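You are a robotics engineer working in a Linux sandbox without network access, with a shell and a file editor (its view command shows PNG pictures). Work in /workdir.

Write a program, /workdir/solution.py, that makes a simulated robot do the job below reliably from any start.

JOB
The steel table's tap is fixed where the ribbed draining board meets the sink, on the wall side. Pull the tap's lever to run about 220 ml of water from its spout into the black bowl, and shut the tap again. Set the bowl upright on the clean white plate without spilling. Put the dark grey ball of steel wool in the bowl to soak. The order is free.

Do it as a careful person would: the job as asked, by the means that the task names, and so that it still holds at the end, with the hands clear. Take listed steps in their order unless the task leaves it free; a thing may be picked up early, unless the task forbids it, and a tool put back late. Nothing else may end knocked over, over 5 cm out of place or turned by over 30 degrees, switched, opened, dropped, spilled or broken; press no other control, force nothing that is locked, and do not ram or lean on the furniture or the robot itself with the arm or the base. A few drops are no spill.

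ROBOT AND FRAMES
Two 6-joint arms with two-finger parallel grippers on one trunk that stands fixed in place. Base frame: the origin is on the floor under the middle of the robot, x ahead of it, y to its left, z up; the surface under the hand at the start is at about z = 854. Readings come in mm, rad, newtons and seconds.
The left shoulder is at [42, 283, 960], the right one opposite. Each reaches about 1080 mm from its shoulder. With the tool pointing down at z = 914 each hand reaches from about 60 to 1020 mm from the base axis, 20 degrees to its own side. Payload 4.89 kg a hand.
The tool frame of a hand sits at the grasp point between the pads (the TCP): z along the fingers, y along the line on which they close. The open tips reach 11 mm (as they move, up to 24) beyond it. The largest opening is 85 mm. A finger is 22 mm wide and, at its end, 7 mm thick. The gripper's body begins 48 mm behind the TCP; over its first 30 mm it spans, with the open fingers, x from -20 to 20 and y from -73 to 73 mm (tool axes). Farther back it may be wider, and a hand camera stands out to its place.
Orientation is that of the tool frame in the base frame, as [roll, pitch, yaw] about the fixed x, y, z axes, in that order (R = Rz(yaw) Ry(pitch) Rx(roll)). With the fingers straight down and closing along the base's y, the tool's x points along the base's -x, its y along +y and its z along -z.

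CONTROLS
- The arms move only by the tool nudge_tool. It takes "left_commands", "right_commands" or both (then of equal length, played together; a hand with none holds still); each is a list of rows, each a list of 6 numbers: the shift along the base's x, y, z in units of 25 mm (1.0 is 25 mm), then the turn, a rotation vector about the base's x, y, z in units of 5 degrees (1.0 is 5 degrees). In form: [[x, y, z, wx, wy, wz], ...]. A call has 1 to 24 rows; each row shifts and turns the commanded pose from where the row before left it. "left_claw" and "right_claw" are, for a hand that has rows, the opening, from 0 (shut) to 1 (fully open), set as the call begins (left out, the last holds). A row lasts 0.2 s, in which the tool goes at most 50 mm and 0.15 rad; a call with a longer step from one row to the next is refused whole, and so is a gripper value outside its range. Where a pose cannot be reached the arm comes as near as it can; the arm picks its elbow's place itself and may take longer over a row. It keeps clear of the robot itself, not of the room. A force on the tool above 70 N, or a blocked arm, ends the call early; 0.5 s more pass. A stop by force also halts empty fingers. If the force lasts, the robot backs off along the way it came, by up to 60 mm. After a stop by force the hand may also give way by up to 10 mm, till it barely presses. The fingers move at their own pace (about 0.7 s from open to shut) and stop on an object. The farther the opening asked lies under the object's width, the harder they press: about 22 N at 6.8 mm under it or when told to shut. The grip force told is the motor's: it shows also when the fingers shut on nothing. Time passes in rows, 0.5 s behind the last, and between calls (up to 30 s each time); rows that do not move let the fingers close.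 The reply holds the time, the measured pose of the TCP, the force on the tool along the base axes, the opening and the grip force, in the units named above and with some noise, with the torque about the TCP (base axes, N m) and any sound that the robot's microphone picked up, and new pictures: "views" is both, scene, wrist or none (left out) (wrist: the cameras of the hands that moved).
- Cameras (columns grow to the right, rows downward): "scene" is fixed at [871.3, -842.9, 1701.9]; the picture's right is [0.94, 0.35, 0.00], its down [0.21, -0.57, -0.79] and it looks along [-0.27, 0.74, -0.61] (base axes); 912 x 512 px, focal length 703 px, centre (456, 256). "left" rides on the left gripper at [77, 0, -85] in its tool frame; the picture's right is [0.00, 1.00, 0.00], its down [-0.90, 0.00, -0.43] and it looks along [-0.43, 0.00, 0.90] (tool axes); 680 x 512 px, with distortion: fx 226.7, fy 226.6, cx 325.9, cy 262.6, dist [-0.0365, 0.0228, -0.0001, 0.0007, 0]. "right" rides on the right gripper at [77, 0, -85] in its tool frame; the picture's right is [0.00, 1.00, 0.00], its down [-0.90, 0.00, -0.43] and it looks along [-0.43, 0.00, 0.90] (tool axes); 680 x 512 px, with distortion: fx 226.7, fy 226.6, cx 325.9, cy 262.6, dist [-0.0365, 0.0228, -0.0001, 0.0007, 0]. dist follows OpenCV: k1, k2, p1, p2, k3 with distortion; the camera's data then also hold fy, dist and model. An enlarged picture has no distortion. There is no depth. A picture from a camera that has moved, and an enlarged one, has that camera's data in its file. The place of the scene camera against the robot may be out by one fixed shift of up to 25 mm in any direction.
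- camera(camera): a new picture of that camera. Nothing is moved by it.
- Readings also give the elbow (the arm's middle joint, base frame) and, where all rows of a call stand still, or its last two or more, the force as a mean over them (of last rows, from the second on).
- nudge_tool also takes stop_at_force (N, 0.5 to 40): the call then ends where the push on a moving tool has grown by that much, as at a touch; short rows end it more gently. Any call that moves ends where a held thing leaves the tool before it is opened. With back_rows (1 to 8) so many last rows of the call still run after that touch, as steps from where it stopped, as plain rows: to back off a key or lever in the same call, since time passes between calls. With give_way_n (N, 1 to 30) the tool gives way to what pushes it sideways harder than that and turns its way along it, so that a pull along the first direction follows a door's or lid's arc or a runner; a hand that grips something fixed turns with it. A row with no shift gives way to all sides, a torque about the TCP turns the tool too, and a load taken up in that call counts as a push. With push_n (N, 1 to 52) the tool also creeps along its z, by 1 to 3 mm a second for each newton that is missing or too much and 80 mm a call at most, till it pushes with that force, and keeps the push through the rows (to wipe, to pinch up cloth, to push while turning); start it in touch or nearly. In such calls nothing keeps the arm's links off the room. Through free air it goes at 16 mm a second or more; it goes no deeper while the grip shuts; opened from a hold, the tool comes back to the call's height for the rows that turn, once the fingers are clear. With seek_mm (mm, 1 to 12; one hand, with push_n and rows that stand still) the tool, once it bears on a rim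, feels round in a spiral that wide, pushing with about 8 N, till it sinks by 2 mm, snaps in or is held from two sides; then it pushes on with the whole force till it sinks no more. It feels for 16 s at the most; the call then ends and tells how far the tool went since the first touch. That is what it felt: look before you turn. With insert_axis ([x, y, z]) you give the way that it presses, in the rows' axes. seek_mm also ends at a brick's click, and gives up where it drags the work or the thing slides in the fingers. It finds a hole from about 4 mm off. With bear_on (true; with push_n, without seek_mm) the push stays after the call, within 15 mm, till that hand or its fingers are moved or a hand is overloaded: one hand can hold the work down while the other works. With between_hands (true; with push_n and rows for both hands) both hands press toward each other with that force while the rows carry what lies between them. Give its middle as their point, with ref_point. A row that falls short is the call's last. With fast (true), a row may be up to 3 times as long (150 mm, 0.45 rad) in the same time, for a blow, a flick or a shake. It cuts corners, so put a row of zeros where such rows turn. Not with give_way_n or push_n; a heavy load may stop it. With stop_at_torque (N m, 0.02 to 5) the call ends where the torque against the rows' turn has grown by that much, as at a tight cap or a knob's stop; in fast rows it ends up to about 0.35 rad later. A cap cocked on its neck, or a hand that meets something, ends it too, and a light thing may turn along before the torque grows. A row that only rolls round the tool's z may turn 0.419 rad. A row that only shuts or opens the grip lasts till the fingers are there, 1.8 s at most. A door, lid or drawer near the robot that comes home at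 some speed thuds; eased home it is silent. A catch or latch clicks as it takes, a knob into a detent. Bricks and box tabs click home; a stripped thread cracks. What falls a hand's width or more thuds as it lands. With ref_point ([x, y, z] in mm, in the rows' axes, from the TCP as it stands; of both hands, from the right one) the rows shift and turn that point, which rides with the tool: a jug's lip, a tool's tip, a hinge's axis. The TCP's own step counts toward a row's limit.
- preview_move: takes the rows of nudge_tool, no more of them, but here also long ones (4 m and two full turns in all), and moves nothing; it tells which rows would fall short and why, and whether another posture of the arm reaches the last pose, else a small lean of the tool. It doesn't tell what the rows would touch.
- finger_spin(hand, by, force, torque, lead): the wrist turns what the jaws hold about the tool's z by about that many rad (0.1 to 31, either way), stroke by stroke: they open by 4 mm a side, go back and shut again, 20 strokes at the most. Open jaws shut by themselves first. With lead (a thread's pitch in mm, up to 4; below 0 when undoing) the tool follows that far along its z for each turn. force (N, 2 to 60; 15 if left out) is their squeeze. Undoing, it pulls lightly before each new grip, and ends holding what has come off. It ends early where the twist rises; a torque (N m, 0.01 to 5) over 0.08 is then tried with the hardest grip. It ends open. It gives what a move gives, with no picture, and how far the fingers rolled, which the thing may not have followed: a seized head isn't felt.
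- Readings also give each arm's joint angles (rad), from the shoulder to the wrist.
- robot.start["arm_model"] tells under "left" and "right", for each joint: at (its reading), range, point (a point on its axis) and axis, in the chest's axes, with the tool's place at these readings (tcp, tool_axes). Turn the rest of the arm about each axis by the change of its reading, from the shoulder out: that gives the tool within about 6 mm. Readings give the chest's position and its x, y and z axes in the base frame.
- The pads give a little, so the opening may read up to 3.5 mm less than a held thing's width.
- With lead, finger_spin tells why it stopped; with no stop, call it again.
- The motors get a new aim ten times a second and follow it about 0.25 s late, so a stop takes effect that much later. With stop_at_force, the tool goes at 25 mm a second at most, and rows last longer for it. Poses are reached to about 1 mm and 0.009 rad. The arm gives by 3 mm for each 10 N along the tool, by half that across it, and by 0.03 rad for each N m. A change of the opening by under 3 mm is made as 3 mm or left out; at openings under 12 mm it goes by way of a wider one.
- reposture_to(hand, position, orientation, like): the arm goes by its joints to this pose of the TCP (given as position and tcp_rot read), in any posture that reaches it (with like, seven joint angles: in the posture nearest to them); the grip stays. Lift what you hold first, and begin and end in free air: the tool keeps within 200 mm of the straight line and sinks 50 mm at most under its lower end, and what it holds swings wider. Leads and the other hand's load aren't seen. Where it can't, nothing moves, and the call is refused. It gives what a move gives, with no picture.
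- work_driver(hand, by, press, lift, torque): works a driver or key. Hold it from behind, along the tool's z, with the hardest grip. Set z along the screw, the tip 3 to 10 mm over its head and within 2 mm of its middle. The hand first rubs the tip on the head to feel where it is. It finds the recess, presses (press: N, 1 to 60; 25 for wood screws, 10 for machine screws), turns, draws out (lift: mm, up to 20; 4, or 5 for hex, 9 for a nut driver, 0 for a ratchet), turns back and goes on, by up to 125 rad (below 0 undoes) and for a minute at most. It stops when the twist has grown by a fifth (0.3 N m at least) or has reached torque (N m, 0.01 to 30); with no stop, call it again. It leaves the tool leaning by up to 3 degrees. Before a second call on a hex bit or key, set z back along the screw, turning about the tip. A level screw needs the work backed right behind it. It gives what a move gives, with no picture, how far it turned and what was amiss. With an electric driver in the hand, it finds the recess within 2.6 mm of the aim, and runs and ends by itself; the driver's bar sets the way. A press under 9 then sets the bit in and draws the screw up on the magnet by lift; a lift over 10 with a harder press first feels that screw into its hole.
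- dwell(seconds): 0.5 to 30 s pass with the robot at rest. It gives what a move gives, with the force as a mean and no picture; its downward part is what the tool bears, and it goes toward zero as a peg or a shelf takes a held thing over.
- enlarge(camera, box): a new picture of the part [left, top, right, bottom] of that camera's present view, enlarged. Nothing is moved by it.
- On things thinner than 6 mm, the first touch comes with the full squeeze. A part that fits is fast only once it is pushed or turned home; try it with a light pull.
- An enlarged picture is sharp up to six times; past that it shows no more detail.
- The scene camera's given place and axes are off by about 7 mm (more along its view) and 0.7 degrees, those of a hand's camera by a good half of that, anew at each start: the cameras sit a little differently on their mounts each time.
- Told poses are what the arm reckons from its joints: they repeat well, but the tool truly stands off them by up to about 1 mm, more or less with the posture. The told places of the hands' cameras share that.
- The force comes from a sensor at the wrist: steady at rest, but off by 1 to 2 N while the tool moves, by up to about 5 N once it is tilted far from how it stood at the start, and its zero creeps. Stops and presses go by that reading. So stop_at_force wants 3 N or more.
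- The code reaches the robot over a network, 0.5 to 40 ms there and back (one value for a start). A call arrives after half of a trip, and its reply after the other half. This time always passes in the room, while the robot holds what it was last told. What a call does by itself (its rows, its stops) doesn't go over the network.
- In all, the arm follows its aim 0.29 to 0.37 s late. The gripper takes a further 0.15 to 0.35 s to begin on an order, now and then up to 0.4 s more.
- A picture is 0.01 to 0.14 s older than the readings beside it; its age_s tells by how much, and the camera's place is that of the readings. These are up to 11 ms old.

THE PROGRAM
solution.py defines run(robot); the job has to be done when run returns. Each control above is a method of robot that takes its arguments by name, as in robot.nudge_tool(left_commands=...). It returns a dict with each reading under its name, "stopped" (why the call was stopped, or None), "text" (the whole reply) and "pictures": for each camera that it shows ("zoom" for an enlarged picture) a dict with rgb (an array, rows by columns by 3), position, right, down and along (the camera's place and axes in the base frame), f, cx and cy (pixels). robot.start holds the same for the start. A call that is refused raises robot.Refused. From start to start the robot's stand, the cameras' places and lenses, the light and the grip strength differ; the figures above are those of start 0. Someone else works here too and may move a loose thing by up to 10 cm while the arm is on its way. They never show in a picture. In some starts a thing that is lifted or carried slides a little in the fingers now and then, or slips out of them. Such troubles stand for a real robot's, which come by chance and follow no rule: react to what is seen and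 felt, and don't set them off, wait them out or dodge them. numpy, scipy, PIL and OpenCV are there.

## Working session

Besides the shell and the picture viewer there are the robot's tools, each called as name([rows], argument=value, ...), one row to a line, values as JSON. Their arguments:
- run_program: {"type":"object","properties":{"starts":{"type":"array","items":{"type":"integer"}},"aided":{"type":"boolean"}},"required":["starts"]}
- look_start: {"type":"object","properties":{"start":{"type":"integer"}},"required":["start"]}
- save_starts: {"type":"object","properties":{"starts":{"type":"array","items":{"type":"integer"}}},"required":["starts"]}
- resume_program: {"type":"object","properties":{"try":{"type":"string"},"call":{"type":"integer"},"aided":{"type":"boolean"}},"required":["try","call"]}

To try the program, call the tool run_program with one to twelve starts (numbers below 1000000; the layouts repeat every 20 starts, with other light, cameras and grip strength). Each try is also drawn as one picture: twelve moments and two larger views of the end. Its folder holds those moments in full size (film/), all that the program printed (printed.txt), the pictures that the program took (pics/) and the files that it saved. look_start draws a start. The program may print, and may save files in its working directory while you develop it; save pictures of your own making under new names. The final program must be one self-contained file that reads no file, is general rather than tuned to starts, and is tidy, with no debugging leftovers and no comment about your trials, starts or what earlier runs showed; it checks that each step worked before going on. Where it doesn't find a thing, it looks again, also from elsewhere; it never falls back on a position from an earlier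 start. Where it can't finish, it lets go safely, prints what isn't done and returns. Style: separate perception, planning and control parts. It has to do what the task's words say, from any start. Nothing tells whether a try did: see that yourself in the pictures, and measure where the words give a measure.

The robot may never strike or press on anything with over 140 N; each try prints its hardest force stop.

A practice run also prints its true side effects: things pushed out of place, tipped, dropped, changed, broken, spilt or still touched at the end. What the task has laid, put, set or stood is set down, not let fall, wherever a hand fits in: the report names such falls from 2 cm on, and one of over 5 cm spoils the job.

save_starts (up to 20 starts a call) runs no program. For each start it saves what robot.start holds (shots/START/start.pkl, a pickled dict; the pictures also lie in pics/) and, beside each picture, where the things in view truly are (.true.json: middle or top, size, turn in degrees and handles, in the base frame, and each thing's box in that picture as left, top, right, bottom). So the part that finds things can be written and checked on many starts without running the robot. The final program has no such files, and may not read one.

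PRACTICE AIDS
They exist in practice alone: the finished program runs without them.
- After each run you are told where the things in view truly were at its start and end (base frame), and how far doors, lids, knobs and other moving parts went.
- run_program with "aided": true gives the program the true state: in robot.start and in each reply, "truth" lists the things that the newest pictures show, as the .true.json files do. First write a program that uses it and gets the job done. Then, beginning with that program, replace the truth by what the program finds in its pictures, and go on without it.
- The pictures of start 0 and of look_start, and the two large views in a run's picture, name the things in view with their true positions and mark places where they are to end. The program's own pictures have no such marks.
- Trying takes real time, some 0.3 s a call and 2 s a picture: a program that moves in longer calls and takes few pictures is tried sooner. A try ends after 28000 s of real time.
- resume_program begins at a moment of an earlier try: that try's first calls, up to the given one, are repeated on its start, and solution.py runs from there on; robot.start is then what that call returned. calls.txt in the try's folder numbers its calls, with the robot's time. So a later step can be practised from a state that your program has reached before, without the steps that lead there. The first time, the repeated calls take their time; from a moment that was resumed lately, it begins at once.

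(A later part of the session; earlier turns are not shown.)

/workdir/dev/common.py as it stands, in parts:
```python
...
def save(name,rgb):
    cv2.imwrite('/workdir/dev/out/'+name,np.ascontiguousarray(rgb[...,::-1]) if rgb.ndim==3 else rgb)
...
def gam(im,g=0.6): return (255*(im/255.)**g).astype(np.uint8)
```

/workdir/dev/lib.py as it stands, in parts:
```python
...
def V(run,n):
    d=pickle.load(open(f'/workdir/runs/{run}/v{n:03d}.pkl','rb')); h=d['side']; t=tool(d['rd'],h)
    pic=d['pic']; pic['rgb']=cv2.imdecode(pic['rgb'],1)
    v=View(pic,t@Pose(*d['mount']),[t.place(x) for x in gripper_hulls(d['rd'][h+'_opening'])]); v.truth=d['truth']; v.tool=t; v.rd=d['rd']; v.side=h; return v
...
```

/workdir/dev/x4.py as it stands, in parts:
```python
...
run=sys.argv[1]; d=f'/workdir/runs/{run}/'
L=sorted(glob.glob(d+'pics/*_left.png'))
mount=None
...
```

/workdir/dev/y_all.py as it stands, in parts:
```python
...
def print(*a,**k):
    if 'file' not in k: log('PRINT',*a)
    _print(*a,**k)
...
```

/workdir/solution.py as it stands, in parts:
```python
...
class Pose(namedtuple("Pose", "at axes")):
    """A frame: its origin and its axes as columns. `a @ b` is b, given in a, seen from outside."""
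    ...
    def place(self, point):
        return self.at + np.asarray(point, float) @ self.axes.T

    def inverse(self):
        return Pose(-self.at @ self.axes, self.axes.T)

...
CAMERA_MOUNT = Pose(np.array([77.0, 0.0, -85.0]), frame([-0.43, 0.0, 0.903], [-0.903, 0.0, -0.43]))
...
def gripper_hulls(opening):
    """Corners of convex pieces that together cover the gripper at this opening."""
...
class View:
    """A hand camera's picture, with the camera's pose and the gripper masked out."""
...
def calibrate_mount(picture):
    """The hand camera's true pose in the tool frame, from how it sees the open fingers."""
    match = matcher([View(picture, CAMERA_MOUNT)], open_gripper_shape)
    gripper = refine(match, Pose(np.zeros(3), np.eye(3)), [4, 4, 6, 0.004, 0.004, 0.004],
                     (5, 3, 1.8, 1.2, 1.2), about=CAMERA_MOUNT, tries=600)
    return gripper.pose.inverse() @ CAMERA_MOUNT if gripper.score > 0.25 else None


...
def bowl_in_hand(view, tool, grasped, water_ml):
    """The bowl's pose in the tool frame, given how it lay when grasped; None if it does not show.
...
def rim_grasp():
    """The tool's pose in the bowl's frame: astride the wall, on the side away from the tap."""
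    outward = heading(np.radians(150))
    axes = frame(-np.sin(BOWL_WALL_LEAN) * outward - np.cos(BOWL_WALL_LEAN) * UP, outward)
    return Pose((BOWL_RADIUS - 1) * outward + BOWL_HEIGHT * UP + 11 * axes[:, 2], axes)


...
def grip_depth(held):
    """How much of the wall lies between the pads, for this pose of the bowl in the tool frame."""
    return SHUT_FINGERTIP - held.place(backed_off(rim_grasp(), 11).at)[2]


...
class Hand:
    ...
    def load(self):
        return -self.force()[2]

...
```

View /workdir/runs/023_start51/film.png

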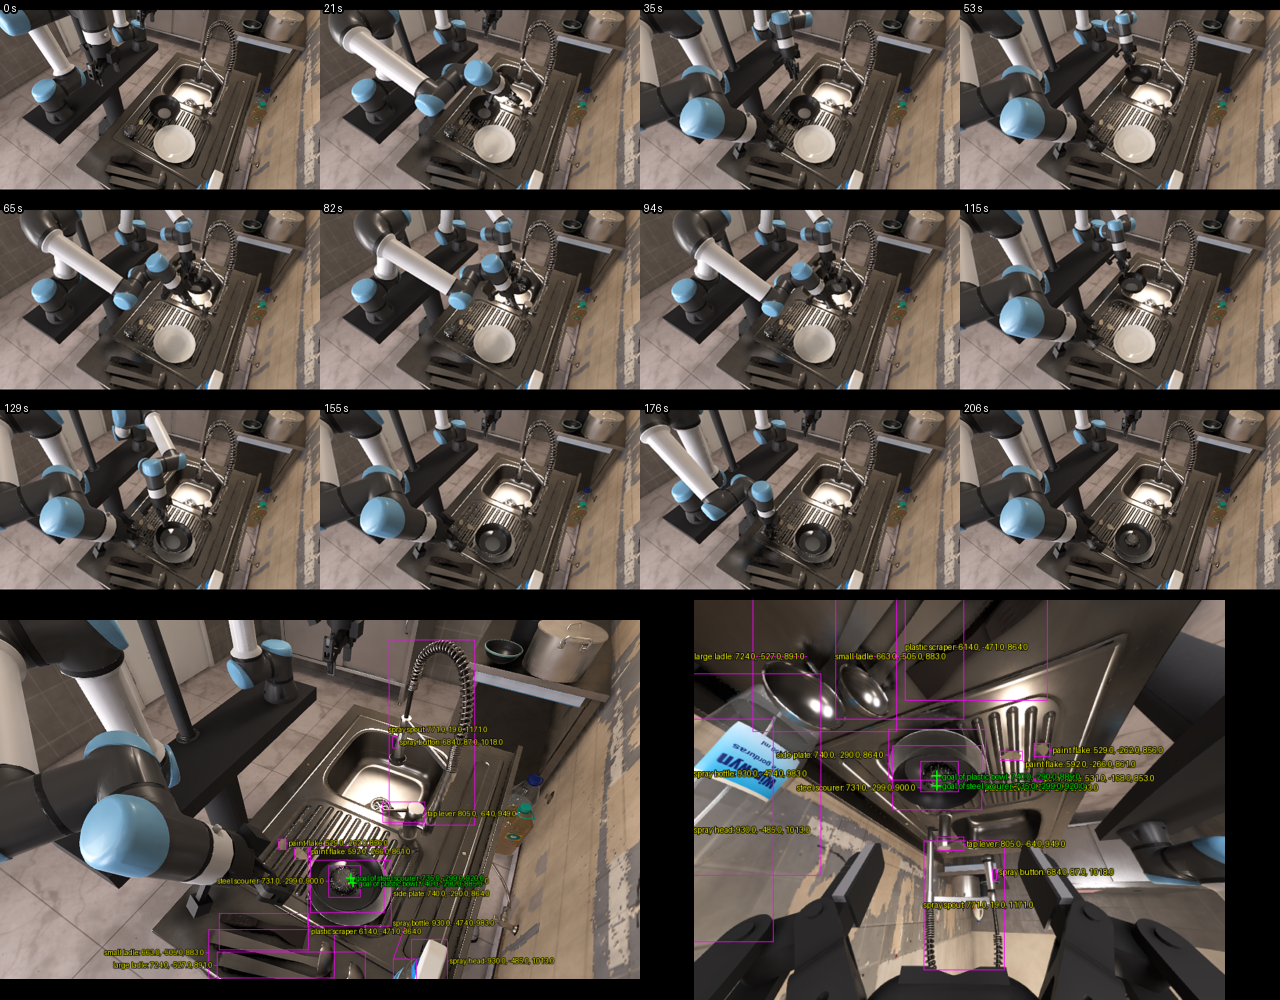

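View /workdir/dev/out/x3.png

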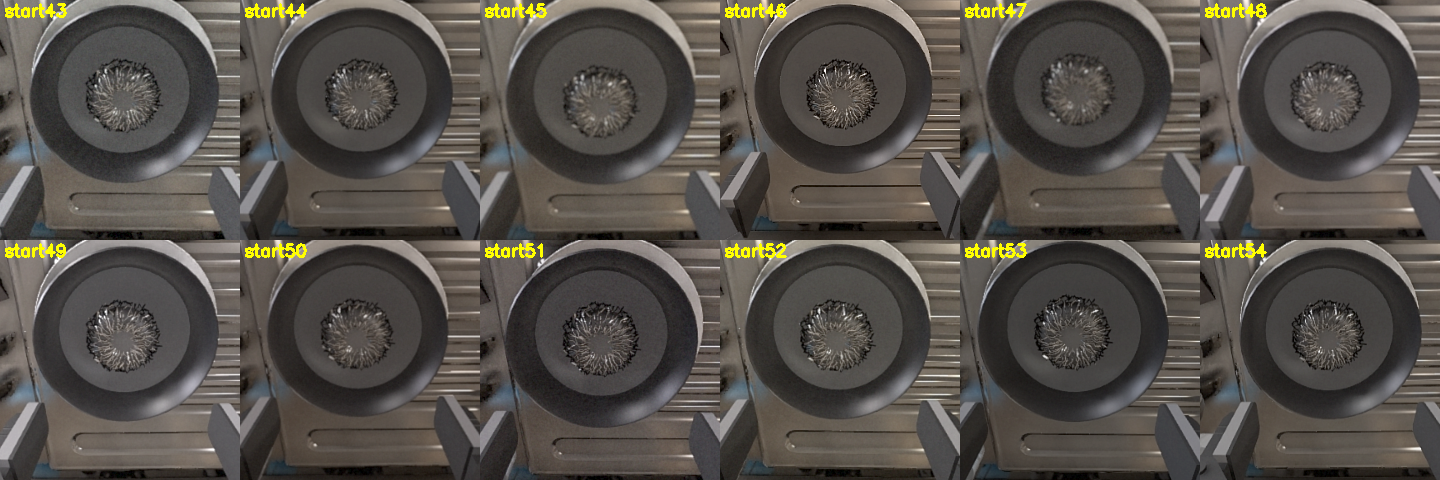

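```bash
cd /workdir; sed -n 560,1044p solution.py
```

```text
def wool_approach(bowl_place, attempt, place):
    """The poses by which the right hand comes down on the wool, its flat side to the bowl.

    Where the bowl leaves room for it, each further attempt has the hand turned another way.
    """
    across = unit(np.cross(UP, bowl_place - place))
    axes = frame(-UP, across if across[1] > 0 else -across)
    if level_distance(bowl_place, place) > BOWL_RADIUS + 90:
        axes = turn(np.radians((0, -90, -45, 45)[attempt % 4]) * UP) @ axes
    return [Pose(place + height * UP, axes) for height in (170, 70, WOOL_HEIGHT / 2)]


# ----------------------------------------------------------------------------------------------
# Control: one hand
# ----------------------------------------------------------------------------------------------

ROW_SECONDS, ROW_TURN, MOST_ROWS = 0.2, 0.14, 24


class Hand:
    """An arm with its gripper, force sensor and camera. Both hands share one set of readings."""

    def __init__(self, robot, side, readings):
        self.robot, self.side, self.readings = robot, side, readings
        self.mount = CAMERA_MOUNT

    def read(self, name):
        return self.readings[f"{self.side}_{name}"]

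    @property
    def pose(self):
        return Pose(np.array(self.read("position"), float),
                    Rotation.from_euler("xyz", self.read("tcp_rot")).as_matrix())

    @property
    def opening(self):
        return self.read("opening")

    def play(self, rows, opening=None, **options):
        """Play these rows of shifts and rotation vectors, given in mm and rad."""
        rows = np.array(rows, float) / ([25] * 3 + [np.radians(5)] * 3)
        options[f"{self.side}_commands"] = rows.tolist()
        if opening is not None:
            options[f"{self.side}_claw"] = min(opening / FULL_OPENING, 1.0)
        try:
            reply = self.robot.nudge_tool(**options)
        except self.robot.Refused as refusal:
            raise Failure(f"a move of the {self.side} hand was refused: {refusal}") from refusal
        self.readings.update(reply)
        if reply["stopped"]:
            raise Failure(f"a move was {reply['stopped']}")

    def step_to(self, goal):
        """The shift and the rotation vector that lead from the tool's pose to the goal."""
        spin = Rotation.from_matrix(goal.axes @ self.pose.axes.T).as_rotvec()
        return np.concatenate([goal.at - self.pose.at, spin])

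    def move(self, goal, opening=None, speed=230.0, **options):
        """Go straight to the goal, easing in and out, at no more than `speed` mm a second."""
        step = self.step_to(goal)
        count = 1.5 * max(np.linalg.norm(step[:3]) / (speed * ROW_SECONDS),
                          np.linalg.norm(step[3:]) / ROW_TURN)
        legs = int(count / (MOST_ROWS - 1)) + 1
        share = np.linspace(0, 1, int(count / legs) + 2)
        rows = np.diff(share * share * (3 - 2 * share), append=1)[:, None] * step / legs
        for _ in range(legs):
            self.play(rows, opening, **options)
        miss = self.step_to(goal)
        if np.linalg.norm(miss[:3]) > 8 or np.linalg.norm(miss[3:]) > 0.08:
            raise Failure(f"the {self.side} hand cannot reach its goal")

    def creep(self, goal):
        """Go slowly to a goal among things, and fail at a touch on the way."""
        self.move(goal, speed=60, stop_at_force=10)

    def back_off(self, distance):
        self.move(backed_off(self.pose, distance), speed=120)

    def grip(self, opening, rise=0.0):
        """Drive the fingers to this opening, raising the hand meanwhile by `rise`."""
        self.play(np.outer([0, 0.3, 0.4, 0.3, 0, 0], [0, 0, rise, 0, 0, 0]), opening)

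    def force(self):
        """The mean force on the tool while the robot rests for a moment."""
        self.readings.update(self.robot.dwell(seconds=0.5))
        return np.array(self.read("mean force"))

    def load(self):
        return -self.force()[2]

    def picture(self):
        return self.robot.camera(camera=self.side)["pictures"][self.side]

    def look(self):
        tool = self.pose
        return View(self.picture(), tool @ self.mount,
                    [tool.place(hull) for hull in gripper_hulls(self.opening)])

    def calibrate(self):
        """Measure how the camera sits on its mount."""
        self.grip(FULL_OPENING)
        self.mount = calibrate_mount(self.picture()) or CAMERA_MOUNT


# ----------------------------------------------------------------------------------------------
# Control: the job
# ----------------------------------------------------------------------------------------------

SHORT_ML, SPARE_ML = 15.0, 30.0  # how far the amount may lie under and over the one wanted
LEAST_FLOW = 6.0  # ml a second; with less, the lever is pulled further
OPENING_LEAD, SHUTTING_LAG = 0.35, 0.75  # seconds of flow in the calls that open and shut the tap
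GAUGE_SECONDS = 1.2  # the time that one reading of the amount takes
LEAST_GRIP_DEPTH = 17.0  # with less of its wall between the pads, the bowl is gripped anew
CARRY_SPEED, CARRY_LEG = 110.0, 90.0
AROUND_RIM, AROUND_LEVER, ON_WOOL, OFF_WOOL = 42.0, 34.0, 46.0, 76.0  # openings of the fingers


class Job:
    """The steps of the job, and what is known of the things in it."""

    def __init__(self, robot):
        self.readings = dict(robot.start)
        self.left, self.right = (Hand(robot, side, self.readings) for side in ("left", "right"))
        self.tap, self.tap_views = None, []
        self.bowl = self.plate = None  # where they last stood
        self.held = None  # while the bowl is held: its pose in the left tool frame
        self.lever_grip = None  # while the lever is held: the right hand's pose with the tap shut
        self.wool_grip = None  # while the wool is held: the right hand's pose where it took it
        self.wool_attempts = itertools.count()
        self.lever_angle, self.flow, self.tap_used = np.radians(7), None, False
        self.water, self.tap_shut, self.on_plate, self.soaking = 0.0, True, False, False

    @property
    def filled(self):
        return self.water > WANTED_ML - SHORT_ML

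    def undone(self):
        right_amount = self.filled and self.water < WANTED_ML + SPARE_ML
        checks = ((f"running about {WANTED_ML:.0f} ml into the bowl", right_amount),
                  ("shutting the tap", self.tap_shut),
                  ("setting the bowl on the plate", self.on_plate),
                  ("putting the steel wool in the bowl", self.soaking))
        return [step for step, done in checks if not done]

    def do(self):
        """Work in rounds, each from a fresh look with empty hands, until all is seen to be done."""
        self.find_tap()
        self.inspect()
        for _ in range(10):
            with tolerated():
                if not (self.filled and self.on_plate):
                    self.bring_water_to_plate()
                elif not self.soaking:
                    self.bring_wool_to_bowl()
            self.free_hands()
            if self.held is not None:
                raise Failure("the bowl cannot be set down")
            self.inspect()
            if self.filled and self.tap_shut and self.on_plate and self.soaking:
                return

    def free_hands(self):
        """Shut the tap, set down whatever is held, and take the empty hands out of the way."""
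        for step in (self.leave_tap, self.put_wool_back, self.put_bowl_back, self.withdraw):
            with tolerated():
                step()

    def withdraw(self):
        for hand, rest in ((self.right, right_rest), (self.left, left_rest)):
            if self.tap is None or hand is self.left and self.held is not None:
                continue
            if hand.opening < AROUND_LEVER / 2:
                hand.grip(AROUND_LEVER)
            if hand.pose.at[2] < BOARD_Z + 150:
                hand.back_off(100)
            hand.move(rest(self.tap), FULL_OPENING)

    # Looking ------------------------------------------------------------------------------

    def find_tap(self):
        """Find the tap from afar, from more places if need be, and then measure it from near."""
        self.left.calibrate()
        self.right.calibrate()
        views = []
        for attempt in range(3):
            for hand, pose in zip((self.left, self.right), survey_poses(attempt)):
                hand.move(pose)
                views.append(hand.look())
            rough = locate_tap(views)
            if rough is None:
                continue
            self.left.move(left_rest(rough))
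            self.tap_views = []
            for eye in TAP_EYES:
                self.right.move(aiming(rough.place(eye), rough.place([-30, 10, 80])))
                self.tap_views.append(self.right.look())
            self.tap = refine_tap(self.tap_views, rough)
            if self.tap is not None:
                return
            self.right.move(right_rest(rough))
        raise Failure("the tap is not to be seen")

    def search(self, thing):
        """Look for a thing from over the draining board, from one place after another."""
        middle = at_height(self.tap.place(BOARD_MIDDLE), BOARD_Z)
        for station in BOARD_STATIONS:
            self.right.move(self.tap @ Pose(np.array(station, float), FINGERS_DOWN), FULL_OPENING)
            place = locate([self.right.look()], thing, middle, BOARD_REACH)
            if place is not None:
                return place
        raise Failure(f"the {thing.name} is not to be seen")

    def inspect(self):
        """See from above whether the bowl stands on the plate and the wool lies in it."""
        self.on_plate = self.soaking = False
        self.plate, self.bowl = self.search(PLATE), self.search(bowl_with(self.water))
        self.on_plate = level_distance(self.bowl, self.plate) < 20
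        if self.on_plate:
            self.bowl = self.bowl + PLATE_FLOOR * UP
            self.right.move(Pose(self.bowl + 170 * UP, self.tap.axes @ FINGERS_DOWN))
            afloat = self.bowl + (np.interp(self.water, LEVEL_ML, LEVELS) - 7) * UP
            self.soaking = locate([self.right.look()], WOOL, afloat, 35) is not None

    def home_in(self, hand, opening, thing, place, approach):
        """Take the hand down the approach's three poses, and begin anew if the thing is moved."""
        far, near, grasp = range(3)
        for _ in range(5):
            hand.move(approach(place)[far], opening)
            for stage, leeway in ((far, 25), (near, 12), (grasp, 7)):
                seen = locate([hand.look()], thing, place, 130)
                if seen is None:
                    raise Failure(f"the {thing.name} is no longer where it was")
                if level_distance(seen, place) > leeway:
                    break
                if stage == grasp:
                    return place
                place = seen
                if stage == far:
                    hand.move(approach(place)[near], speed=150)
                else:
                    hand.creep(approach(place)[grasp])
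            for pose in approach(place)[:stage][::-1]:
                hand.move(pose, speed=120)
            place = seen
        raise Failure(f"the {thing.name} does not stay in place")

    # The bowl -----------------------------------------------------------------------------

    def bring_water_to_plate(self):
        self.right.move(right_rest(self.tap))
        self.take_bowl()
        if not self.filled:
            self.carry_along(bowl_route(self.tap, self.bowl, self.tap.place(NOZZLE)))
            self.fill_bowl()
            self.carry_along(bowl_route(self.tap, self.held_bowl.at, self.plate)[:-1])
            if grip_depth(self.held) < LEAST_GRIP_DEPTH:
                raise Failure("the bowl has slid too far in the fingers")
        self.bring_over_plate()
        self.set_bowl_down(self.plate + PLATE_FLOOR * UP)

    def take_bowl(self):
        self.bowl = self.home_in(self.left, AROUND_RIM, bowl_with(self.water), self.bowl,
                                 partial(bowl_approach, self.tap))
        self.left.grip(0)
        self.check_bowl_hold()
        self.on_plate = False
        seen = water_seen(self.left.look(), self.held_bowl) if self.tap_used else None
        if seen is not None:  # water that was lost, or that ran unmeasured, shows in the level
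            self.water = float(np.clip(self.water, seen - SHORT_ML, seen + SHORT_ML))

    def check_bowl_hold(self):
        """Feel that the wall is between the pads, and see how the bowl lies in them now."""
        if 1.6 < self.left.opening < 12:
            seen = bowl_in_hand(self.left.look(), self.left.pose, rim_grasp().inverse(), self.water)
            self.held = seen or self.held
        else:
            self.held = None
        if self.held is None:
            raise Failure("the bowl is not in the fingers")

    @property
    def held_bowl(self):
        return self.left.pose @ self.held

    def carry_to(self, place):
        """Carry the bowl upright to this place in short legs, making up for any slide."""
        for _ in range(12):
            way = place - self.held_bowl.at
            if np.linalg.norm(way) < 5:
                return
            leg = way / np.ceil(np.linalg.norm(way) / CARRY_LEG)
            goal = Pose(at_height(self.held_bowl.at + leg, place[2]), self.tap.axes)
            try:
                self.left.move(goal @ self.held.inverse(), speed=CARRY_SPEED)
            finally:
                self.check_bowl_hold()
        raise Failure("the bowl does not keep still in the fingers")

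    def carry_along(self, route):
        for place in route:
            start = self.held_bowl.at
            if level_distance(start, place) > 5:
                height = carrying_height(self.tap, start, place)
                self.carry_to(at_height(start, height))
                self.carry_to(at_height(place, height))

    def bring_over_plate(self):
        """Bring the bowl over the plate's middle, and follow the plate if it is moved."""
        views = [self.right.look()]
        for _ in range(5):
            seen = locate(views, PLATE, self.plate, 130)
            if seen is None:
                raise Failure("the plate is no longer where it was")
            self.plate = seen
            if level_distance(self.held_bowl.at, self.plate) <= 5:
                return
            self.carry_along([self.plate])
            views = [self.left.look(), self.right.look()]
        raise Failure("the plate does not stay in place")

    def set_bowl_down(self, place):
        """Lower the bowl in small steps until the ground takes its weight, and let go."""
        self.carry_to(place + 14 * UP)
        carried = self.left.load()
        for _ in range(16):
            self.left.play([[0, 0, -2, 0, 0, 0]])
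            if carried - self.left.load() > 1.5 + 0.6 * NEWTON_PER_ML * self.water:
                self.bowl, self.held = place, None
                self.left.grip(AROUND_RIM - 8)
                return
        raise Failure("nothing bears the bowl")

    def put_bowl_back(self):
        if self.held is not None:
            self.check_bowl_hold()
            self.carry_along(bowl_route(self.tap, self.held_bowl.at, self.bowl))
            self.set_bowl_down(self.bowl)

    # The tap ------------------------------------------------------------------------------

    def fill_bowl(self):
        self.take_lever()
        for _ in range(5):
            if not self.filled:
                self.run_water()
        self.leave_tap()
        self.tap_shut = not self.bowl_gains()
        if not (self.filled and self.tap_shut):
            raise Failure("the tap does not follow its lever")

    def take_lever(self):
        self.right.move(backed_off(lever_grasp(self.tap), 100), AROUND_LEVER)
        self.tap = refine_tap(self.tap_views + 2 * [self.right.look()], self.tap) or self.tap
        self.right.move(backed_off(lever_grasp(self.tap), 45))
        self.right.creep(lever_grasp(self.tap))
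        free = self.right.force()
        self.right.grip(0)
        if not 5 < self.right.opening < 14:
            raise Failure("the lever is not in the fingers")
        across = self.right.pose.axes[:, 1]
        for _ in range(3):  # give way sideways, so that the lever is not swivelled or strained
            push = np.dot(self.right.force() - free, across)
            if abs(push) < 4:
                break
            self.right.play([np.concatenate([0.15 * push * across, np.zeros(3)])])
        self.lever_grip = self.right.pose

    def turn_lever(self, angle):
        step = self.right.step_to(lever_raised(self.tap, self.lever_grip, angle))
        rows = max(2, int(np.linalg.norm(step[3:]) / ROW_TURN) + 1)
        self.right.play([step / rows] * rows)

    def run_water(self):
        """Open the tap until the missing water has run, shut it, and measure what is there."""
        tare = self.left.load() - NEWTON_PER_ML * self.water
        self.tap_used, self.tap_shut = True, False
        self.turn_lever(self.lever_angle)
        self.wait_for_water(tare)
        self.shut_tap()
        self.water = self.gauge(tare)
        self.check_bowl_hold()
        if self.flow < LEAST_FLOW:
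            self.lever_angle, self.flow = self.lever_angle + np.radians(3), None

    def gauge(self, tare):
        """The ml in the held bowl by its level, or by its weight if no level near that shows.

        The level is the finer measure, as the force sensor's zero shifts when the arm gives.
        """
        weighed = (self.left.load() - tare) / NEWTON_PER_ML
        seen = water_seen(self.left.look(), self.held_bowl)
        return seen if seen is not None and abs(seen - weighed) < 60 else weighed

    def wait_for_water(self, tare):
        """Follow the filling until it is time to shut the tap or the flow proves too weak."""
        times, amounts = [self.readings["time"] - OPENING_LEAD], [self.water]
        while self.flow is None or self.flow >= LEAST_FLOW:
            if self.flow is not None:
                self.water = amount_at(self.readings["time"], times, amounts, self.flow)
                wait = (WANTED_ML - self.water) / self.flow - SHUTTING_LAG
                if wait < GAUGE_SECONDS:
                    time.sleep(max(wait, 0.0))
                    return
            amounts.append(self.gauge(tare))
            times.append(self.readings["time"])
            if len(times) >= 5:
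                self.flow = flow_shown(times, amounts)

    def bowl_gains(self):
        return np.median(np.diff([self.left.load() for _ in range(5)])) > 0.04

    def shut_tap(self):
        """Push the lever down on its stop, and a little further for as long as the bowl gains."""
        for beyond in np.radians([1.8, 3, 4.5]):
            self.turn_lever(-beyond)
            self.tap_shut = not self.bowl_gains()
            if self.tap_shut:
                return
        raise Failure("the water keeps running")

    def leave_tap(self):
        """Shut the tap if it runs, and take the hand off its lever."""
        try:
            if not self.tap_shut:
                if self.lever_grip is None:
                    self.take_lever()
                self.shut_tap()
        finally:
            if self.tap and np.linalg.norm(self.right.pose.at - lever_grasp(self.tap).at) < 70:
                self.lever_grip = None
                self.right.grip(AROUND_LEVER)
                self.right.back_off(100)
                self.right.move(right_rest(self.tap))

    # The steel wool -----------------------------------------------------------------------

    def bring_wool_to_bowl(self):
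        place = self.home_in(self.right, FULL_OPENING, WOOL, self.search(WOOL),
                             partial(wool_approach, self.bowl, next(self.wool_attempts)))
        self.right.grip(ON_WOOL, rise=8)
        self.wool_grip = self.right.pose
        hang = self.wool_grip.at[2] - place[2]
        clear = self.bowl[2] + BOWL_HEIGHT + 22 + hang
        self.carry_wool(at_height(self.wool_grip.at, clear))
        for _ in range(5):
            self.carry_wool(at_height(self.bowl, clear))
            seen = locate([self.right.look()], bowl_with(self.water), self.bowl, 130)
            if seen is None:
                break
            settled, self.bowl = level_distance(seen, self.bowl) < 6, seen
            if settled:
                self.set_wool_down(self.bowl + (18 + hang) * UP)
                return
        raise Failure("the bowl is not under the steel wool")

    def carry_wool(self, place):
        try:
            self.right.move(Pose(place, self.wool_grip.axes), speed=CARRY_SPEED)
        finally:
            if self.right.read("grasp_force") < 3:
                self.wool_grip = None
                raise Failure("the steel wool is not in the fingers")

    def set_wool_down(self, place):
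        self.carry_wool(place)
        self.wool_grip = None
        self.right.grip(OFF_WOOL)

    def put_wool_back(self):
        if self.wool_grip is not None:
            clear = self.bowl[2] + BOWL_HEIGHT + 22 + WOOL_HEIGHT
            self.carry_wool(at_height(self.right.pose.at, clear))
            self.carry_wool(at_height(self.wool_grip.at, clear))
            self.set_wool_down(self.wool_grip.at)


def run(robot):
    job = Job(robot)
    with tolerated():
        job.do()
    job.free_hands()
    print(f"The bowl holds about {job.water:.0f} ml.")
    print("Not done: " + "; ".join(job.undone()) + "." if job.undone() else "Done.")
```

```bash
cd /workdir/dev; cat > x20.py <<'E'
from lib import *
import json
from PIL import Image
def pic(path):
    j=json.load(open(path[:-4]+'.json')); j['rgb']=np.array(Image.open(path).convert('RGB'))
    cam=Pose(np.array(j['position']),Rotation.from_matrix(np.column_stack([j['right'],j['down'],j['along']])).as_matrix())
    return j,cam
for run in sys.argv[1:]:
    d=f'/workdir/runs/{run}/'
    L=sorted(glob.glob(d+'pics/*_left.png'))
    mount=None
    for p in L[:3]:
        j,cam=pic(p); mount=calibrate_mount(j) or mount
    print(run,len(L))
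    tiles=[]
    for k,p in enumerate(L[5:]):
        j,cam=pic(p); t=cam@CAMERA_MOUNT.inverse()
        v=View(j,t@mount,[t.place(x) for x in gripper_hulls(2.8)])
        h=bowl_in_hand(v,t,rim_grasp().inverse(),220 if k>12 else 0)
        if h is not None:
            b=t@h
            print(p[-14:],'tcp',t.at.round(),'held',h.at.round(1),'depth',round(float(grip_depth(h)),1),'bowl',b.at.round(),'tilt',round(float(np.degrees(np.arccos(b.axes[2,2]))),1))
        else: print(p[-14:],None)
        im=cv2.resize(gam(j['rgb'],.6),None,fx=.5,fy=.5,interpolation=cv2.INTER_AREA); cv2.putText(im,p[-12:-9],(4,16),0,.55,(255,255,0),2); tiles.append(im)
    tiles=tiles[:4]+tiles[-11:]
    while len(tiles)%5: tiles.append(tiles[0]*0)
    Image.fromarray(np.vstack([np.hstack(tiles[i:i+5]) for i in range(0,len(tiles),5)])).save(f'out/x20_{run}.png')
E
python3 x20.py 023_start51 023_start46; sed -n 300,560p ../solution.py
```

```text
023_start51 39
s/030_left.png tcp [ 543. -109.  910.] held [  1.3 -52.4  81. ] depth 33.9 bowl [ 611. -149.  854.] tilt 0.1
s/032_left.png tcp [ 543. -109.  910.] held [ -1.5 -52.   79.5] depth 35.3 bowl [ 612. -146.  856.] tilt 0.5
s/034_left.png tcp [ 543. -109.  947.] held [ -1.7 -52.   80.3] depth 34.3 bowl [ 612. -146.  892.] tilt 0.4
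s/037_left.png tcp [ 506. -112.  948.] held [ -2.2 -51.4  78.5] depth 36.3 bowl [ 574. -148.  894.] tilt 0.4
s/039_left.png tcp [504. -35. 948.] held [ -1.5 -51.5  83.4] depth 31.5 bowl [574. -71. 890.] tilt 0.2
s/041_left.png tcp [503.  44. 951.] held [ -0.6 -52.7  88. ] depth 26.5 bowl [575.   6. 889.] tilt 0.4
s/044_left.png tcp [502. 125. 956.] held [ -0.4 -52.3  87.4] depth 27.1 bowl [572.  86. 894.] tilt 0.6
s/046_left.png tcp [501. 124. 940.] held [ -0.1 -52.7  87.9] depth 26.6 bowl [572.  85. 877.] tilt 0.6
s/048_left.png tcp [564. 126. 941.] held [ -0.1 -52.2  87.5] depth 27.1 bowl [635.  87. 878.] tilt 0.3
s/051_left.png tcp [627. 125. 940.] held [ -0.8 -52.1  86.6] depth 28.1 bowl [698.  88. 879.] tilt 0.1
s/064_left.png tcp [626. 126. 940.] held [ -2.3 -50.7  83.9] depth 31.3 bowl [696.  90. 881.] tilt 0.6
s/067_left.png tcp [626. 126. 940.] held [ -2.1 -51.   84.2] depth 30.8 bowl [696.  90. 881.] tilt 0.5
s/069_left.png tcp [627. 126. 940.] held [ -1.9 -53.   87. ] depth 27.7 bowl [699.  88. 879.] tilt 0.2
s/071_left.png tcp [627. 126. 940.] held [ -1.8 -52.4  86.3] depth 28.6 bowl [698.  88. 879.] tilt 0.5
s/073_left.png tcp [626. 126. 940.] held [ -2.4 -50.9  84.2] depth 30.8 bowl [696.  90. 880.] tilt 0.6
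s/075_left.png tcp [627. 126. 940.] held [ -2.4 -51.6  85.1] depth 29.9 bowl [697.  90. 880.] tilt 0.5
s/078_left.png tcp [626. 126. 940.] held [ -2.3 -51.5  85.1] depth 30.0 bowl [697.  90. 879.] tilt 0.7
s/080_left.png tcp [626. 126. 940.] held [ -2.6 -52.1  85.5] depth 29.6 bowl [698.  90. 879.] tilt 1.1
s/082_left.png tcp [627. 126. 939.] held [ -2.5 -51.9  85.3] depth 29.8 bowl [698.  90. 879.] tilt 1.2
s/084_left.png tcp [627. 126. 939.] held [ -2.  -52.4  86.9] depth 28.1 bowl [698.  89. 878.] tilt 0.7
s/086_left.png tcp [627. 125. 940.] held [ -3.3 -51.   83.9] depth 31.4 bowl [697.  91. 880.] tilt 0.9
s/096_left.png tcp [627. 125. 940.] held [ -1.8 -51.2  86. ] depth 29.1 bowl [697.  89. 878.] tilt 1.1
s/097_left.png tcp [627. 125. 940.] held [ -1.7 -51.   85.8] depth 29.4 bowl [697.  89. 878.] tilt 1.0
s/109_left.png tcp [565. 127. 938.] held [ -1.1 -51.2  86.3] depth 28.9 bowl [635.  89. 878.] tilt 0.9
s/111_left.png tcp [502. 127. 938.] held [ -1.1 -51.5  87. ] depth 28.1 bowl [572.  88. 877.] tilt 1.2
s/113_left.png tcp [502. 125. 955.] held [ -1.7 -51.3  86. ] depth 29.2 bowl [573.  89. 895.] tilt 0.2
s/116_left.png tcp [503.  47. 953.] held [ -1.2 -51.5  87.1] depth 27.9 bowl [574.   9. 892.] tilt 1.1
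s/118_left.png tcp [503. -32. 953.] held [ -0.8 -51.9  87.4] depth 27.5 bowl [574. -71. 892.] tilt 2.0
s/120_left.png tcp [ 504. -113.  952.] held [  0.1 -52.7  92.6] depth 22.2 bowl [ 577. -154.  887.] tilt 1.8
s/124_left.png tcp [ 558. -161.  955.] held [ -0.2 -51.   95.4] depth 19.9 bowl [ 631. -201.  887.] tilt 0.5
s/126_left.png tcp [ 610. -209.  961.] held [ -0.4 -53.2  99.3] depth 15.4 bowl [ 687. -251.  890.] tilt 0.8
s/128_left.png tcp [ 662. -255.  965.] held [ -0.8 -50.9  95.5] depth 19.4 bowl [ 735. -295.  896.] tilt 0.5
s/129_left.png tcp [ 662. -256.  965.] held [ -0.8 -51.4  96. ] depth 18.9 bowl [ 736. -295.  895.] tilt 0.4
s/132_left.png tcp [ 664. -256.  945.] held [ -0.4 -51.5  97.1] depth 17.8 bowl [ 737. -298.  874.] tilt 2.4
023_start46 42
s/030_left.png tcp [545.  39. 908.] held [  0.4 -51.1  79.1] depth 36.1 bowl [611.  -0. 854.] tilt 0.8
s/032_left.png tcp [545.  39. 908.] held [ -2.1 -52.1  79.6] depth 35.1 bowl [613.   1. 854.] tilt 0.1
s/034_left.png tcp [543.  39. 946.] held [ -2.2 -51.6  80.8] depth 33.9 bowl [612.   2. 890.] tilt 0.7
s/037_left.png tcp [507.  41. 949.] held [ -2.4 -52.4  81.4] depth 33.3 bowl [575.   2. 893.] tilt 1.0
s/039_left.png tcp [507. 120. 949.] held [ -2.1 -51.7  80.7] depth 34.0 bowl [575.  82. 893.] tilt 0.8
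s/041_left.png tcp [507. 199. 948.] held [ -2.8 -52.   81. ] depth 33.7 bowl [576. 161. 892.] tilt 0.3
s/044_left.png tcp [508. 275. 947.] held [ -2.4 -51.9  81.1] depth 33.5 bowl [577. 237. 891.] tilt 0.3
s/046_left.png tcp [508. 274. 932.] held [ -2.4 -51.7  81.1] depth 33.5 bowl [577. 236. 876.] tilt 0.8
s/048_left.png tcp [570. 275. 932.] held [ -2.7 -52.   81.1] depth 33.6 bowl [639. 237. 876.] tilt 0.4
s/051_left.png tcp [633. 275. 934.] held [ -0.8 -51.9  86.4] depth 28.2 bowl [702. 235. 873.] tilt 0.5
s/053_left.png tcp [631. 277. 938.] held [ -1.2 -51.5  85.8] depth 28.8 bowl [701. 238. 878.] tilt 0.4
s/066_left.png tcp [631. 277. 938.] held [ -1.3 -52.   86.4] depth 28.5 bowl [701. 238. 878.] tilt 1.0
s/069_left.png tcp [631. 277. 938.] held [ -1.4 -52.1  86.4] depth 28.4 bowl [701. 238. 877.] tilt 1.0
s/071_left.png tcp [631. 277. 938.] held [ -1.5 -52.1  86.4] depth 28.4 bowl [701. 238. 877.] tilt 0.9
s/073_left.png tcp [631. 277. 938.] held [ -1.9 -51.9  85.9] depth 29.0 bowl [701. 238. 878.] tilt 0.5
s/075_left.png tcp [631. 277. 938.] held [ -1.4 -52.   86.7] depth 28.1 bowl [701. 238. 877.] tilt 1.1
s/077_left.png tcp [631. 277. 938.] held [ -1.9 -51.6  85.7] depth 29.4 bowl [701. 239. 878.] tilt 0.7
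s/080_left.png tcp [631. 276. 937.] held [ -1.8 -51.8  86.1] depth 28.9 bowl [702. 238. 877.] tilt 0.5
s/082_left.png tcp [631. 276. 937.] held [ -1.9 -51.9  86.2] depth 28.8 bowl [702. 238. 877.] tilt 0.6
s/084_left.png tcp [631. 276. 937.] held [ -7.2 -51.9 102.7] depth 12.3 bowl [710. 240. 862.] tilt 0.4
s/086_left.png tcp [631. 276. 937.] held [ -1.9 -51.8  86.2] depth 29.0 bowl [702. 238. 877.] tilt 0.6
s/088_left.png tcp [631. 276. 937.] held [ -0.9 -51.9  87.7] depth 27.2 bowl [702. 237. 875.] tilt 1.7
s/091_left.png tcp [631. 276. 937.] held [ -0.8 -51.6  87.5] depth 27.5 bowl [701. 237. 875.] tilt 1.8
s/093_left.png tcp [631. 276. 937.] held [ -1.2 -51.1  86.5] depth 28.7 bowl [701. 238. 876.] tilt 1.4
s/102_left.png tcp [631. 277. 937.] held [ -1.8 -52.3  87.2] depth 27.6 bowl [702. 238. 876.] tilt 0.7
s/103_left.png tcp [631. 277. 937.] held [ -2.  -51.5  85.9] depth 29.3 bowl [701. 239. 877.] tilt 0.5
s/116_left.png tcp [569. 277. 939.] held [ -1.7 -52.5  87.3] depth 27.6 bowl [640. 238. 878.] tilt 0.9
s/118_left.png tcp [505. 277. 938.] held [ -1.5 -51.8  86.7] depth 28.2 bowl [576. 239. 877.] tilt 0.6
s/120_left.png tcp [505. 276. 953.] held [ -1.2 -51.8  87.2] depth 27.9 bowl [576. 238. 892.] tilt 0.3
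s/122_left.png tcp [505. 198. 955.] held [ -1.1 -51.6  87.3] depth 27.7 bowl [576. 159. 893.] tilt 0.8
s/125_left.png tcp [505. 118. 954.] held [ -0.7 -51.6  86.9] depth 28.3 bowl [575.  79. 893.] tilt 0.8
s/127_left.png tcp [505.  41. 954.] held [ -0.2 -52.3  88.6] depth 26.0 bowl [576.   2. 891.] tilt 0.4
s/130_left.png tcp [560.  -7. 953.] held [ -0.5 -51.8  87.1] depth 28.1 bowl [630. -46. 892.] tilt 0.5
s/133_left.png tcp [615. -55. 954.] held [ -1.  -52.1  87.9] depth 27.2 bowl [686. -94. 892.] tilt 0.7
s/135_left.png tcp [ 670. -103.  954.] held [ -1.  -51.9  90.9] depth 23.9 bowl [ 742. -143.  889.] tilt 0.5
s/136_left.png tcp [ 670. -103.  954.] held [ -1.3 -52.4  91.2] depth 23.5 bowl [ 743. -143.  889.] tilt 0.7
s/139_left.png tcp [ 670. -100.  940.] held [ -0.5 -52.   92.6] depth 22.1 bowl [ 742. -142.  873.] tilt 2.4
        """How well the picture shows tangled wire along lines of polarity +1 and none on others."""
        pixels, along = self.trace(lines)
        cos, sin, tangle = np.moveaxis(sample(self.grain(blur), pixels), 2, 0)
        x, y = along[..., 0], along[..., 1]
        alike = cos * (x * x - y * y) + sin * 2 * x * y
        return tangle * np.where(lines.polarity > 0, 1 + alike, -1.5)


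def sample(image, pixels):
    """The image's values at these pixels, and 0 outside it."""
    return cv2.remap(image, pixels.astype(np.float32), None, cv2.INTER_LINEAR)


def matcher(views, shape, support=View.edge_support):
    """A function that scores trial poses of the shape by its support in the views."""
    def match(trials, blur):
        back = np.swapaxes(trials.axes, 1, 2)
        total = 0.0
        for view in views:
            seen = shape(np.einsum("nij,nj->ni", back, view.camera.at - trials.at))
            lines = Edges(trials.at[:, None] + seen.points @ back, seen.tangents @ back,
                          seen.polarity)
            total += support(view, lines, blur).mean(axis=1)
        return total / len(views)
    return match


def refine(match, guess, spread, blurs, about=None, tries=300):
    """The best pose near the guess, by narrowing random trials from coarse blur to fine.

    `spread` tells how far the guess may be off: three shifts and three turns in the frame `about`.
    """
    about = guess if about is None else about
    inner, spread, random = about.inverse() @ guess, np.array(spread), np.random.default_rng(0)

    def poses(steps):
        axes = about.axes @ turn(steps[:, 3:] * spread[3:])
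        return Pose(about.place(steps[:, :3] * spread[:3]) + axes @ inner.at, axes @ inner.axes)

    middle, scatter = np.zeros(6), np.eye(6)
    for blur in np.repeat(blurs, 4).tolist():
        steps = random.multivariate_normal(middle, scatter, tries)
        merit = match(poses(steps), blur) - 0.002 * (steps ** 2).sum(axis=1)
        best = steps[np.argsort(-merit)[:tries // 10]]
        scatter = 0.2 * scatter + 0.8 * (best - middle).T @ (best - middle) / len(best)
        middle = best.mean(axis=0)
    found = poses(middle[None])
    return Sighting(Pose(found.at[0], found.axes[0]), float(match(found, blurs[-1])[0]))


def peaks(match, around, reach, step, count):
    """The best few places, well apart, on a level grid that reaches so far around a pose."""
    x, y = (np.arange(-far, far + step, step) for far in np.broadcast_to(reach, 2))
    places = around.place(np.stack(np.meshgrid(x, y, [0.0]), axis=-1).reshape(-1, 3))
    scores = np.concatenate([
        match(Pose(batch, np.broadcast_to(around.axes, (len(batch), 3, 3))), 2.5)
        for batch in np.array_split(places, 1 + len(places) // 2000)])
    found = []
    for _ in range(count):
        best = places[np.argmax(scores)]
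        found.append(Pose(best, around.axes))
        scores[np.linalg.norm(places - best, axis=1) < 4 * step] = -np.inf
    return found


def best_of(sightings):
    return max(sightings, key=lambda sighting: sighting.score)


# ----------------------------------------------------------------------------------------------
# Perception: finding things
# ----------------------------------------------------------------------------------------------

AHEAD = np.array([800.0, 0.0, BOARD_Z])  # the middle of the region in which the tap is sought

Thing = namedtuple("Thing", "name shape support least_score")
PLATE = Thing("plate", plate_shape, View.edge_support, 0.2)
WOOL = Thing("steel wool", wool_shape, View.wire_support, 0.35)


def bowl_with(water_ml):
    return Thing("bowl", partial(bowl_shape, water_ml=water_ml), View.dark_support, 0.2)


def calibrate_mount(picture):
    """The hand camera's true pose in the tool frame, from how it sees the open fingers."""
    match = matcher([View(picture, CAMERA_MOUNT)], open_gripper_shape)
    gripper = refine(match, Pose(np.zeros(3), np.eye(3)), [4, 4, 6, 0.004, 0.004, 0.004],
                     (5, 3, 1.8, 1.2, 1.2), about=CAMERA_MOUNT, tries=600)
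    return gripper.pose.inverse() @ CAMERA_MOUNT if gripper.score > 0.25 else None


def locate(views, thing, near, reach):
    """Where the thing stands, at the height of `near` and within reach of it; None if unseen."""
    match = matcher(views, thing.shape, thing.support)
    distance = min(np.linalg.norm(view.camera.at - near) for view in views)
    step = max(2.5, 4 * distance / views[0].picture["f"])
    found = best_of(refine(match, guess, [step, step, 0, 0, 0, 0], (2.0, 1.2), tries=120)
                    for guess in peaks(match, Pose(near, np.eye(3)), reach, step, 3))
    return found.pose.at if found.score > thing.least_score else None


def table_axes(views):
    """The table's axes, from the level direction in which its ribs and edges line up best."""
    steps = np.arange(-200, 200) * 2.5
    ground = AHEAD + np.stack(np.meshgrid(steps, steps, [0.0]), axis=-1)[:, :, 0]
    plans = [sample(np.dstack([np.log(view.grey + 20), view.clear]), view.project(ground))
             for view in views]

    def alignment(plan, degrees):
        turned = cv2.warpAffine(plan, cv2.getRotationMatrix2D((200, 200), degrees, 1), (400, 400))
        light, clear = turned[..., 0], turned[..., 1] > 0.99
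        across = np.diff(light).clip(-0.1, 0.1) * (clear[:, 1:] & clear[:, :-1])
        return across.sum(axis=0).var()

    best = max(np.arange(-20, 20.5, 0.5), key=lambda angle: sum(alignment(p, angle) for p in plans))
    return turn(np.radians(best) * UP)


def locate_tap(views):
    """The tap's rough pose on the table ahead; None unless one place clearly fits best."""
    match = matcher(views, tap_shape)
    found = [refine(match, guess, [5, 5, 0, 0, 0, 0.005], (2.0, 1.2), tries=120)
             for guess in peaks(match, Pose(AHEAD, table_axes(views)), (250, 400), 5, 8)]
    best = best_of(found)
    rival = max((other.score for other in found
                 if level_distance(other.pose.at, best.pose.at) > 50), default=0.0)
    return best.pose if best.score > max(0.14, 1.3 * rival) else None


def refine_tap(views, rough):
    """The tap's exact pose from near views; None unless its mixer shows there."""
    whole = matcher(views, tap_shape)
    tap = best_of(refine(whole, guess, [3, 3, 2, 0, 0, 0.005], (2.0, 1.2))
                  for guess in peaks(whole, rough, 32, 2, 3)).pose
    mixer = refine(matcher(views, mixer_shape), tap, [2, 2, 2, 0, 0, 0.003], (1.2, 1.0))
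    return mixer.pose if mixer.score > 0.22 else None


def bowl_in_hand(view, tool, grasped, water_ml):
    """The bowl's pose in the tool frame, given how it lay when grasped; None if it does not show.

    The pads hold the wall flat, so the bowl can slide along the fingers but turn only a little.
    """
    match = matcher([view], partial(bowl_shape, water_ml=water_ml))
    found = best_of(refine(match, tool @ grasped.shifted([0, 0, slide]),
                           [2, 0.4, 6, 0.004, 0.015, 0.003], (2.2, 1.6, 1.2), about=tool, tries=160)
                    for slide in (0, 10, 20, 30))
    return tool.inverse() @ found.pose if found.score > 0.11 else None


def water_seen(view, bowl):
    """The ml in the bowl, from the water's edge on the far wall; None if none shows."""
    sight = bowl.at - view.camera.at
    outward = heading(np.arctan2(sight[1], sight[0]) + np.linspace(-1.6, 1.6, 60))
    shores = bowl.place(LEVELS[:, None] * UP)[:, None] + LEVEL_RADII[:, None, None] * outward
    scores = view.edge_support(Edges(shores, np.cross(UP, outward), -1), 1.8).mean(axis=1)
    return float(LEVEL_ML[np.argmax(scores)]) if scores.max() > 0.16 else None


def flow_shown(times, amounts):
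    """The ml a second that these readings of the amount show, a stray one notwithstanding."""
    return float(theilslopes(amounts, times)[0])


def amount_at(now, times, amounts, flow):
    """The ml that these readings of the amount lead up to at this flow."""
    return float(np.median(np.array(amounts) + flow * (now - np.array(times))))


# ----------------------------------------------------------------------------------------------
# Planning: poses and routes
# ----------------------------------------------------------------------------------------------

FINGERS_DOWN = frame(-UP, np.array([0.0, 1.0, 0.0]))
SHUT_FINGERTIP = 24.0  # how far the shut fingers reach beyond the TCP

# Lifts of the carried bowl: clear of what lies on the board, or under the nozzle and the lever.
HIGH_LIFT, LOW_LIFT = 42.0, NOZZLE[2] - BOWL_HEIGHT - 11

# Places in the tap's frame: two near views of the tap, and overhead views of the draining board.
TAP_EYES = ((-215, 0, 235), (-120, -190, 235))
BOARD_STATIONS = ((-170, -190, 280), (-280, -290, 240), (-260, -60, 260), (-110, -250, 240))
BOARD_MIDDLE, BOARD_REACH = (-190, -190, 0), (250, 280)


def aiming(eye, target):
    """The tool pose that puts its camera at `eye`, with the target just beyond the fingertips."""
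    sight = unit(target - eye)
    sideways = unit(np.cross(UP, sight))
    axes = frame(turn(np.radians(13.5) * sideways) @ sight, sideways)
    return Pose(eye - axes @ CAMERA_MOUNT.at, axes)


def survey_poses(attempt):
    """Poses of the left and the right hand, near the robot, to look for the tap from."""
    shift = (0, -130, 130)[attempt]
    target = np.array([800.0, 60 + 2 * shift, BOARD_Z + 40])
    return [aiming(np.array([360.0, y + shift, BOARD_Z + 300]), target) for y in (190, -170)]


def left_rest(tap):
    return tap @ Pose(np.array([-330.0, 200, 320]), FINGERS_DOWN)


def right_rest(tap):
    """Out of the left arm's way, with a view over the draining board."""
    return aiming(tap.place([-190, -490, 290]), tap.place([-90, -210, 0]))


def backed_off(pose, distance):
    return pose.shifted(-distance * pose.axes[:, 2])


def rim_grasp():
    """The tool's pose in the bowl's frame: astride the wall, on the side away from the tap."""
    outward = heading(np.radians(150))
    axes = frame(-np.sin(BOWL_WALL_LEAN) * outward - np.cos(BOWL_WALL_LEAN) * UP, outward)
    return Pose((BOWL_RADIUS - 1) * outward + BOWL_HEIGHT * UP + 11 * axes[:, 2], axes)


def bowl_approach(tap, place):
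    """The poses by which the left hand comes down on the rim of a bowl standing there."""
    grasp = Pose(place, tap.axes) @ rim_grasp()
    return [backed_off(grasp, 100).shifted(40 * UP), backed_off(grasp, 48), grasp]


def grip_depth(held):
    """How much of the wall lies between the pads, for this pose of the bowl in the tool frame."""
    return SHUT_FINGERTIP - held.place(backed_off(rim_grasp(), 11).at)[2]


def bowl_route(tap, start, end):
    """Level way points for the bowl; to or from the sink it keeps to a lane in front of the tap."""
    lane, corner = NOZZLE[0] - BOWL_RADIUS - NOZZLE_RADIUS - 18, LEVER_TIP[1] - 40
    start_y, end_y = tap.inverse().place([start, end])[:, 1]
    if max(start_y, end_y) < corner + 30:
        return [end]
    return [tap.place([lane, max(y, corner), 0]) for y in (start_y, end_y)] + [end]


def carrying_height(tap, start, end):
    """The height of the bowl's foot on this leg: low wherever the tap hangs over the rim."""
    way = tap.inverse().place(np.linspace(start, end, 30))[:, :2]
    overhangs = [(NOZZLE, NOZZLE_RADIUS), (LEVER_TIP, 5), ((LEVER_TIP + LEVER_ROOT) / 2, 5)]
    gap = min(np.linalg.norm(way - at[:2], axis=1).min() - radius for at, radius in overhangs)
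    return tap.at[2] + (HIGH_LIFT if gap > BOWL_RADIUS + 12 else LOW_LIFT)


def lever_grasp(tap):
    """Leaning along the lever from its free end, with a finger on either side of it."""
    along = unit(at_height(LEVER_TIP - LEVER_ROOT, 0))
    axes = frame(-np.sin(0.6) * along - np.cos(0.6) * UP, np.cross(along, UP))
    return tap @ backed_off(Pose(LEVER_TIP - 17 * along - 2 * UP, axes), 10)


def lever_raised(tap, grasp, angle):
    """The pose of the hand that holds the lever, with the lever pulled up by this angle."""
    pivot = Pose(tap.place(LEVER_PIVOT), lever_grasp(tap).axes)
    return pivot @ Pose(np.zeros(3), turn([0, angle, 0])) @ pivot.inverse() @ grasp
```

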